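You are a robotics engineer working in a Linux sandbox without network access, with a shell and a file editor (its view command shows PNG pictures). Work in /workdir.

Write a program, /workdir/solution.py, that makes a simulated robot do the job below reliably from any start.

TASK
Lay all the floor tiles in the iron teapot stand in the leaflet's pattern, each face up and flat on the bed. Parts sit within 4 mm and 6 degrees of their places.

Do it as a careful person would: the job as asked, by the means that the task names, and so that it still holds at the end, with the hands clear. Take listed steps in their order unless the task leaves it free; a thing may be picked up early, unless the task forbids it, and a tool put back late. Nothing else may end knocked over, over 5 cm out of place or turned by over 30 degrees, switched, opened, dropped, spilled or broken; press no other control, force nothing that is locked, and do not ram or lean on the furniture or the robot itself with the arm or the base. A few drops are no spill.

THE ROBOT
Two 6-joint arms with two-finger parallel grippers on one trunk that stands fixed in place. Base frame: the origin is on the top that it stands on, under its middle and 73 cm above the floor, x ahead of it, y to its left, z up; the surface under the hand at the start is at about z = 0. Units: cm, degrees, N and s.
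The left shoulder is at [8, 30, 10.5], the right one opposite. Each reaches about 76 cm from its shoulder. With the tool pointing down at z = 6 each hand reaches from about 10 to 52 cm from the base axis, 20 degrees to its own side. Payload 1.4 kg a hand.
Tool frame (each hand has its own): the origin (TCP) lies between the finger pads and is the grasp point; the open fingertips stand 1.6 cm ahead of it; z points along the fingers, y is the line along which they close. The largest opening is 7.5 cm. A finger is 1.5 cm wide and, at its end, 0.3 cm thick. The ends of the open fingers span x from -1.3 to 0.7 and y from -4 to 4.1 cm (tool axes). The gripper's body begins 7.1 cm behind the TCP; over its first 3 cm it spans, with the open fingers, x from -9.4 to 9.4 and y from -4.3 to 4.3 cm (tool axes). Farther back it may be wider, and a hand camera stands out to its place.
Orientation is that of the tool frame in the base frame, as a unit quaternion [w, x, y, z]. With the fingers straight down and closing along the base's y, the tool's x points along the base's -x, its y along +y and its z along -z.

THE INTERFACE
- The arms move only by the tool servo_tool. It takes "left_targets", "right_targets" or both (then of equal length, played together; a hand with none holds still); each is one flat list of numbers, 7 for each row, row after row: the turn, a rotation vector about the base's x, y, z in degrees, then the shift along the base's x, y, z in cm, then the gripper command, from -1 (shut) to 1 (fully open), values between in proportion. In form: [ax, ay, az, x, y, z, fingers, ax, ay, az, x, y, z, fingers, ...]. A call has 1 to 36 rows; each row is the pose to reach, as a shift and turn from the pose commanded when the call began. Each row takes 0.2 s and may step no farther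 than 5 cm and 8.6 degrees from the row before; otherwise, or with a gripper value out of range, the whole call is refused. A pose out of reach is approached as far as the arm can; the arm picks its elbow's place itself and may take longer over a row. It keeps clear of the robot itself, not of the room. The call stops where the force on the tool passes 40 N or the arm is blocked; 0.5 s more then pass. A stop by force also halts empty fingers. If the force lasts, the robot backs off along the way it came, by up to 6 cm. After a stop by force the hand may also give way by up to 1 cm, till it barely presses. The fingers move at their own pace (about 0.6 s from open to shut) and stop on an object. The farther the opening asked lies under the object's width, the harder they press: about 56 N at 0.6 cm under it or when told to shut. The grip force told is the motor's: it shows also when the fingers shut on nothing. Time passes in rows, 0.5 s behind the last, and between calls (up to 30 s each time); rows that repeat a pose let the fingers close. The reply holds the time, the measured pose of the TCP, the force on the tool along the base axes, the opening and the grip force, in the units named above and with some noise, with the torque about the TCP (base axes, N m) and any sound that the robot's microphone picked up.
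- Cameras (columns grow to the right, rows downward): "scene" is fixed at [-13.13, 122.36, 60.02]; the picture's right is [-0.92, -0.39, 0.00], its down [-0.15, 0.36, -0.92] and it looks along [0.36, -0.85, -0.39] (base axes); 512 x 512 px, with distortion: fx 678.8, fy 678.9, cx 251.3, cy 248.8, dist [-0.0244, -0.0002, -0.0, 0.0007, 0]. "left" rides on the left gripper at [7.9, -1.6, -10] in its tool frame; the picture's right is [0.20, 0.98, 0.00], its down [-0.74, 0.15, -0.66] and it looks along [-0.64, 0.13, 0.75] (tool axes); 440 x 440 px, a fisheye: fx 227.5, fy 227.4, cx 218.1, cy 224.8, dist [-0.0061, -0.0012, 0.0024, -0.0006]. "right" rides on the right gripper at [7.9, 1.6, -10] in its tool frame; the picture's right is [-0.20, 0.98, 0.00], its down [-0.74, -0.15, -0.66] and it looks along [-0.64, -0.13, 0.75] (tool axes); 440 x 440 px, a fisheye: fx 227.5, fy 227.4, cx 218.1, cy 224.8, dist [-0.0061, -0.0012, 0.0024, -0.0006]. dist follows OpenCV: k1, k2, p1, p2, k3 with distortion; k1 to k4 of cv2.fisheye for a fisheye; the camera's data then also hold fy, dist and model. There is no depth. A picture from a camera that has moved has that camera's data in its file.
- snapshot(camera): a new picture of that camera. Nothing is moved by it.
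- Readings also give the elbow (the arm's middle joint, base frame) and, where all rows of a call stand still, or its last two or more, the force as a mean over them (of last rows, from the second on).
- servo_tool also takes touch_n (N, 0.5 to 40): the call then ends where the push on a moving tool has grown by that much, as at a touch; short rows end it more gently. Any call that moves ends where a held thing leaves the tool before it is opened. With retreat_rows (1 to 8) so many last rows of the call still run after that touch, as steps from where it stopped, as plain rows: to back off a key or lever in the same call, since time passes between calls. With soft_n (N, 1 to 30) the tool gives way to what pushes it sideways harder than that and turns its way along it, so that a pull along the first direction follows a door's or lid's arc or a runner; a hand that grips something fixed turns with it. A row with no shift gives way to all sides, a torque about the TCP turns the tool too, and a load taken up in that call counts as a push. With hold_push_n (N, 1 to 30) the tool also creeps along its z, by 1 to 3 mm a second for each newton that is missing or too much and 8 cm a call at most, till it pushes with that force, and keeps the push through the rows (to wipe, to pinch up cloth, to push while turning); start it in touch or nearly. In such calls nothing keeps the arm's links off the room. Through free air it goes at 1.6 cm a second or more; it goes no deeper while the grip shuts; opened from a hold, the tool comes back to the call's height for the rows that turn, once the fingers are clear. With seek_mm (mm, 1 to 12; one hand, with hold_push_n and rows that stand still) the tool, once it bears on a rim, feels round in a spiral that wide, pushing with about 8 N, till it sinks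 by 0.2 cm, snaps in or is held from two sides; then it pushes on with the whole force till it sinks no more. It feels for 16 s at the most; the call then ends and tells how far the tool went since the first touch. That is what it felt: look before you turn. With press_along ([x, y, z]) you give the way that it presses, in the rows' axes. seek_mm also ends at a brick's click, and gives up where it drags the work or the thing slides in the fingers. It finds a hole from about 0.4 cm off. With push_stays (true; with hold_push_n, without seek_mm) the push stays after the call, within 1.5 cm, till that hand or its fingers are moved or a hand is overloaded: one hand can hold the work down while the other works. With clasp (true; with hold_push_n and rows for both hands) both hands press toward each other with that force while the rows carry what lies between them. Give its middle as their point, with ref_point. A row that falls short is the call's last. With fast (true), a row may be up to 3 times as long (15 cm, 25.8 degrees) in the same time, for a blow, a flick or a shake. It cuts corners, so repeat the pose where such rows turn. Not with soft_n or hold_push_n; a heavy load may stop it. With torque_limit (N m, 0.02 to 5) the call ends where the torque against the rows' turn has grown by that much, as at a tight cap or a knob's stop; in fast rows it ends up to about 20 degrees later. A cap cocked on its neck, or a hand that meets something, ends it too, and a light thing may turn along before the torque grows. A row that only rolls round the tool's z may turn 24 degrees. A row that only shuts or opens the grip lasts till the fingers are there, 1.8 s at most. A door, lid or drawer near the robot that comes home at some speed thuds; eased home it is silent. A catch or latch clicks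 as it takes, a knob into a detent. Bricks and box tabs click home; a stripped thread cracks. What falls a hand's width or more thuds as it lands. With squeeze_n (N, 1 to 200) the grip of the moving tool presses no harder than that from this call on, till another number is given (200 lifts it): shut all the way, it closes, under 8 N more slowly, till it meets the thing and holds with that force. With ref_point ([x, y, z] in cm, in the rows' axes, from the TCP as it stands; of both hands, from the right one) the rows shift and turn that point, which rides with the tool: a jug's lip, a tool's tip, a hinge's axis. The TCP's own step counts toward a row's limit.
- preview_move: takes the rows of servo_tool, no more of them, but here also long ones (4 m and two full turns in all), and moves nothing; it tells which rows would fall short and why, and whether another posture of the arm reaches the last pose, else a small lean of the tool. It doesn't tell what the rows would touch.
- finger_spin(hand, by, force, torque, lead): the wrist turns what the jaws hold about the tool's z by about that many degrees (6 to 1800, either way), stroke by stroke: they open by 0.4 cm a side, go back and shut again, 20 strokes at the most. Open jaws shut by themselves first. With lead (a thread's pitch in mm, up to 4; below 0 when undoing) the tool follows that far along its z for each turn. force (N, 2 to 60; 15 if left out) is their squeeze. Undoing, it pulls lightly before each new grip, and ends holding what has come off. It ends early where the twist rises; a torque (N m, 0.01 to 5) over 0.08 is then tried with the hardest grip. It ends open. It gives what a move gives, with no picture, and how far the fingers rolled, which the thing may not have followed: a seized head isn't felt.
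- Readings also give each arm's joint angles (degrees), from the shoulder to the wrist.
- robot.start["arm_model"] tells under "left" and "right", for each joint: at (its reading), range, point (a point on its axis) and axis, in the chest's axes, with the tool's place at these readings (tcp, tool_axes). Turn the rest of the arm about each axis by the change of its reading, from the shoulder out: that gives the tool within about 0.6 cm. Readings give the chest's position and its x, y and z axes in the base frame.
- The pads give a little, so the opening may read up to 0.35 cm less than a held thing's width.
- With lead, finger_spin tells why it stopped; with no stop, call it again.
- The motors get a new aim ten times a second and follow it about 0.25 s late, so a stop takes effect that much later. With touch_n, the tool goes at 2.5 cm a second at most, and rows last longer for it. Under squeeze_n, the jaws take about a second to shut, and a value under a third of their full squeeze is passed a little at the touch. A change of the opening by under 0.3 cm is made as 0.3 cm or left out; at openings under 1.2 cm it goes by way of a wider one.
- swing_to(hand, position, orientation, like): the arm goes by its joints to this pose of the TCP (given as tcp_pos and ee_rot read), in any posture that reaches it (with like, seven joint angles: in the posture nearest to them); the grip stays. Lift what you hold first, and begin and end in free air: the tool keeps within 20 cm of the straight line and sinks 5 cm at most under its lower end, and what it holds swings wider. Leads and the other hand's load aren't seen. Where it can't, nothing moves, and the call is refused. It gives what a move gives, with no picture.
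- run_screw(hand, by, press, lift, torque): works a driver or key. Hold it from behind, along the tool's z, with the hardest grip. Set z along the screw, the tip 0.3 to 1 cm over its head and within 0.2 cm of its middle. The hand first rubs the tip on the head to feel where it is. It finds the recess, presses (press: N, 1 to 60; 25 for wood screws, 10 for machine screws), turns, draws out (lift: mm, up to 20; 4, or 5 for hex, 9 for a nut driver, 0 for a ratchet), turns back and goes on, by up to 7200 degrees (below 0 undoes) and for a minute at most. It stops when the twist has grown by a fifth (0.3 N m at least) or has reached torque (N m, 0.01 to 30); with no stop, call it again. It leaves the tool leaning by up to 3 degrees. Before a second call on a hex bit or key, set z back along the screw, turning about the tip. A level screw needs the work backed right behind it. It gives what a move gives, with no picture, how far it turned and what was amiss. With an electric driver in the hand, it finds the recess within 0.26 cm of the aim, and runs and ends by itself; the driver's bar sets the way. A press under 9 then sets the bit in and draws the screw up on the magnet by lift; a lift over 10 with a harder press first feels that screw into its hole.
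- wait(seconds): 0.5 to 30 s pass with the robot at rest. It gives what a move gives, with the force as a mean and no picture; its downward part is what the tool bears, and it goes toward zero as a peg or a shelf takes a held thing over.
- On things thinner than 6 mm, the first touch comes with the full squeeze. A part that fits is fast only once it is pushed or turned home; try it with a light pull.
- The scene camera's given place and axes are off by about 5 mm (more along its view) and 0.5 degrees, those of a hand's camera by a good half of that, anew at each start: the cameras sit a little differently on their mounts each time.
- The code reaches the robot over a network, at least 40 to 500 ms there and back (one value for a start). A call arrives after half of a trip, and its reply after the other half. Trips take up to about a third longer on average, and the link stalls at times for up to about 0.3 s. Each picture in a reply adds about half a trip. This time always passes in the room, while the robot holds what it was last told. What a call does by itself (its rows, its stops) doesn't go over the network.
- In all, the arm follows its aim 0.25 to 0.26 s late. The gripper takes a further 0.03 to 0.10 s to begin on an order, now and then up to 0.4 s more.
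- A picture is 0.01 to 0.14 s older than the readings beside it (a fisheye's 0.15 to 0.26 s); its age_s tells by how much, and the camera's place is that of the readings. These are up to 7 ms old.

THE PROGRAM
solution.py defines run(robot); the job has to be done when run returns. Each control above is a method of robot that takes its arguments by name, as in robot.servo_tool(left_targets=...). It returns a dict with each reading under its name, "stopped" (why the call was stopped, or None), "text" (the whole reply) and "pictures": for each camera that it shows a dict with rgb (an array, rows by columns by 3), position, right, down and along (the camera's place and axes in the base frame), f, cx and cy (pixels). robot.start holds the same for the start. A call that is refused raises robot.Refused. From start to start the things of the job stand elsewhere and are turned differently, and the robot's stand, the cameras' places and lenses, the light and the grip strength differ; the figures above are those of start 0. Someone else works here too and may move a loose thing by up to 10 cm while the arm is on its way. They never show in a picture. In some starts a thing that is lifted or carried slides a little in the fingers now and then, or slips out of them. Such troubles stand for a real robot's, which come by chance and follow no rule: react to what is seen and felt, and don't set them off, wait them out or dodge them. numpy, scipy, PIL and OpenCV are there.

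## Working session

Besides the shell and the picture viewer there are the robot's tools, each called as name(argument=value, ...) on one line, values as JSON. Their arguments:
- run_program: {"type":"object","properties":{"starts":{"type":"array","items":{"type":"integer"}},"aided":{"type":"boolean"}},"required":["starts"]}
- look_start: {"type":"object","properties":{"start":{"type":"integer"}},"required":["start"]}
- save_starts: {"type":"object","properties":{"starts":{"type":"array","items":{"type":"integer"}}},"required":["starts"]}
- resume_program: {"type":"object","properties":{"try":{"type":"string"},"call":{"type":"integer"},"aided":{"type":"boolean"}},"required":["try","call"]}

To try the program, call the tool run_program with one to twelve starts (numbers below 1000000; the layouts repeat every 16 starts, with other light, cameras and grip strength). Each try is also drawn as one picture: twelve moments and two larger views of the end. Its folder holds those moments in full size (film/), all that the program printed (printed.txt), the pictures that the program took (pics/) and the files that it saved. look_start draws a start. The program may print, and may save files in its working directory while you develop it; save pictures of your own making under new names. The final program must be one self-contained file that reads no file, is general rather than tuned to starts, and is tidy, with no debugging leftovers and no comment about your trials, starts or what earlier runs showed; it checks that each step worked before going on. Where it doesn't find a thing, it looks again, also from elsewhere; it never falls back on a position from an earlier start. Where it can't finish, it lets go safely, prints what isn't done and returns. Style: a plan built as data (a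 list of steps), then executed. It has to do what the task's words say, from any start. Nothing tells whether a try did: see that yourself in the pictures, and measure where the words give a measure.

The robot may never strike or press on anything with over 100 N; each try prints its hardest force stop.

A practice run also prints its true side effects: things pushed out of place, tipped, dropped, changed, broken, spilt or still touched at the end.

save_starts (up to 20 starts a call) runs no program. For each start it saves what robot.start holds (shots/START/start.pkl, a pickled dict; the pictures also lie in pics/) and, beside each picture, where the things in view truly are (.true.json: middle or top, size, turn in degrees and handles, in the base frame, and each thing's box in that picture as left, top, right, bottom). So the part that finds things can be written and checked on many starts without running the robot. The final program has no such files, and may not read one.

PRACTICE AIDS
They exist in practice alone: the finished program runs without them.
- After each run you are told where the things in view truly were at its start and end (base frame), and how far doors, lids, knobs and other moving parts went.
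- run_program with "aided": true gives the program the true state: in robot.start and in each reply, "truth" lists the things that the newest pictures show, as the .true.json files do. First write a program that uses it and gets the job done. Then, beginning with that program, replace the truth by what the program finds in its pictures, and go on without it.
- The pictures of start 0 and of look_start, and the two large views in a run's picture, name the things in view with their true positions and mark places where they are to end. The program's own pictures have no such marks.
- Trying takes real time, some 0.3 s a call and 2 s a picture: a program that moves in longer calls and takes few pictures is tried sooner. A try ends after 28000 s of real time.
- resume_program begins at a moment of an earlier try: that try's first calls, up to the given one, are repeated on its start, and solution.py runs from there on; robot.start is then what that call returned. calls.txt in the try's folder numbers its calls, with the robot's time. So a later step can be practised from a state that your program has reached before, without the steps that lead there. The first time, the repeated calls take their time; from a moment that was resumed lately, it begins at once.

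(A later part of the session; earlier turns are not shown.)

View /workdir/runs/051_start354/film.png

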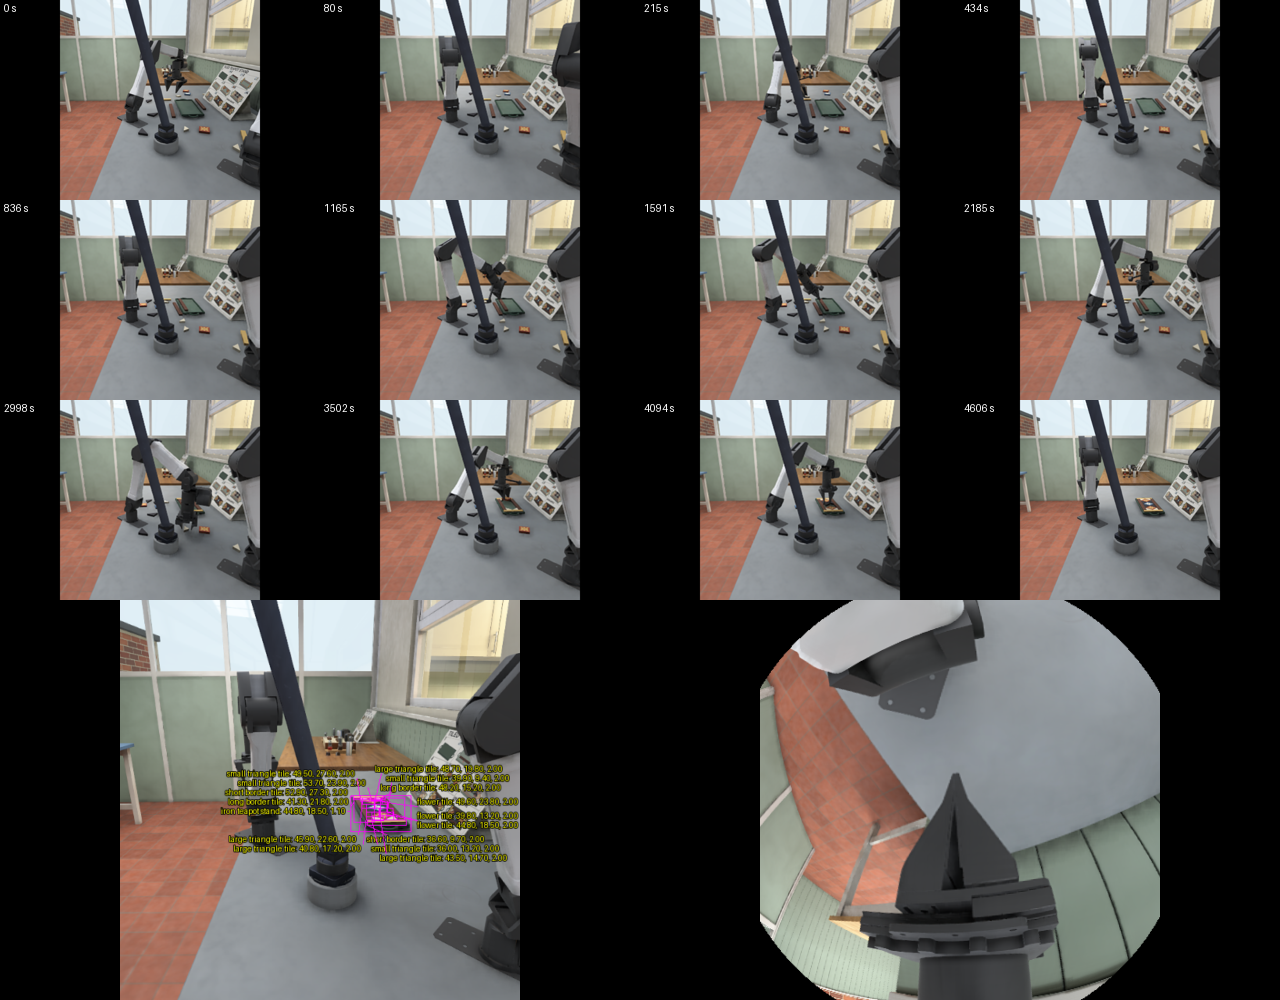

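```bash
cd /workdir && cmp solution.py runs/051_start354/solution.py && echo "solution.py is the tested file"; for p in "left the tool" "slipped in the fingers" "doesn't go in" "passed its limit" "Not done"; do echo "$p: $(cat runs/051_start*/printed.txt 2>/dev/null | grep -c "$p") times in $(grep -l "$p" runs/051_start*/printed.txt | wc -l) tries"; done
```

```text
solution.py is the tested file
left the tool: 6 times in 4 tries
slipped in the fingers: 3 times in 2 tries
doesn't go in: 5 times in 5 tries
passed its limit: 2 times in 2 tries
Not done: 0 times in 0 tries
```

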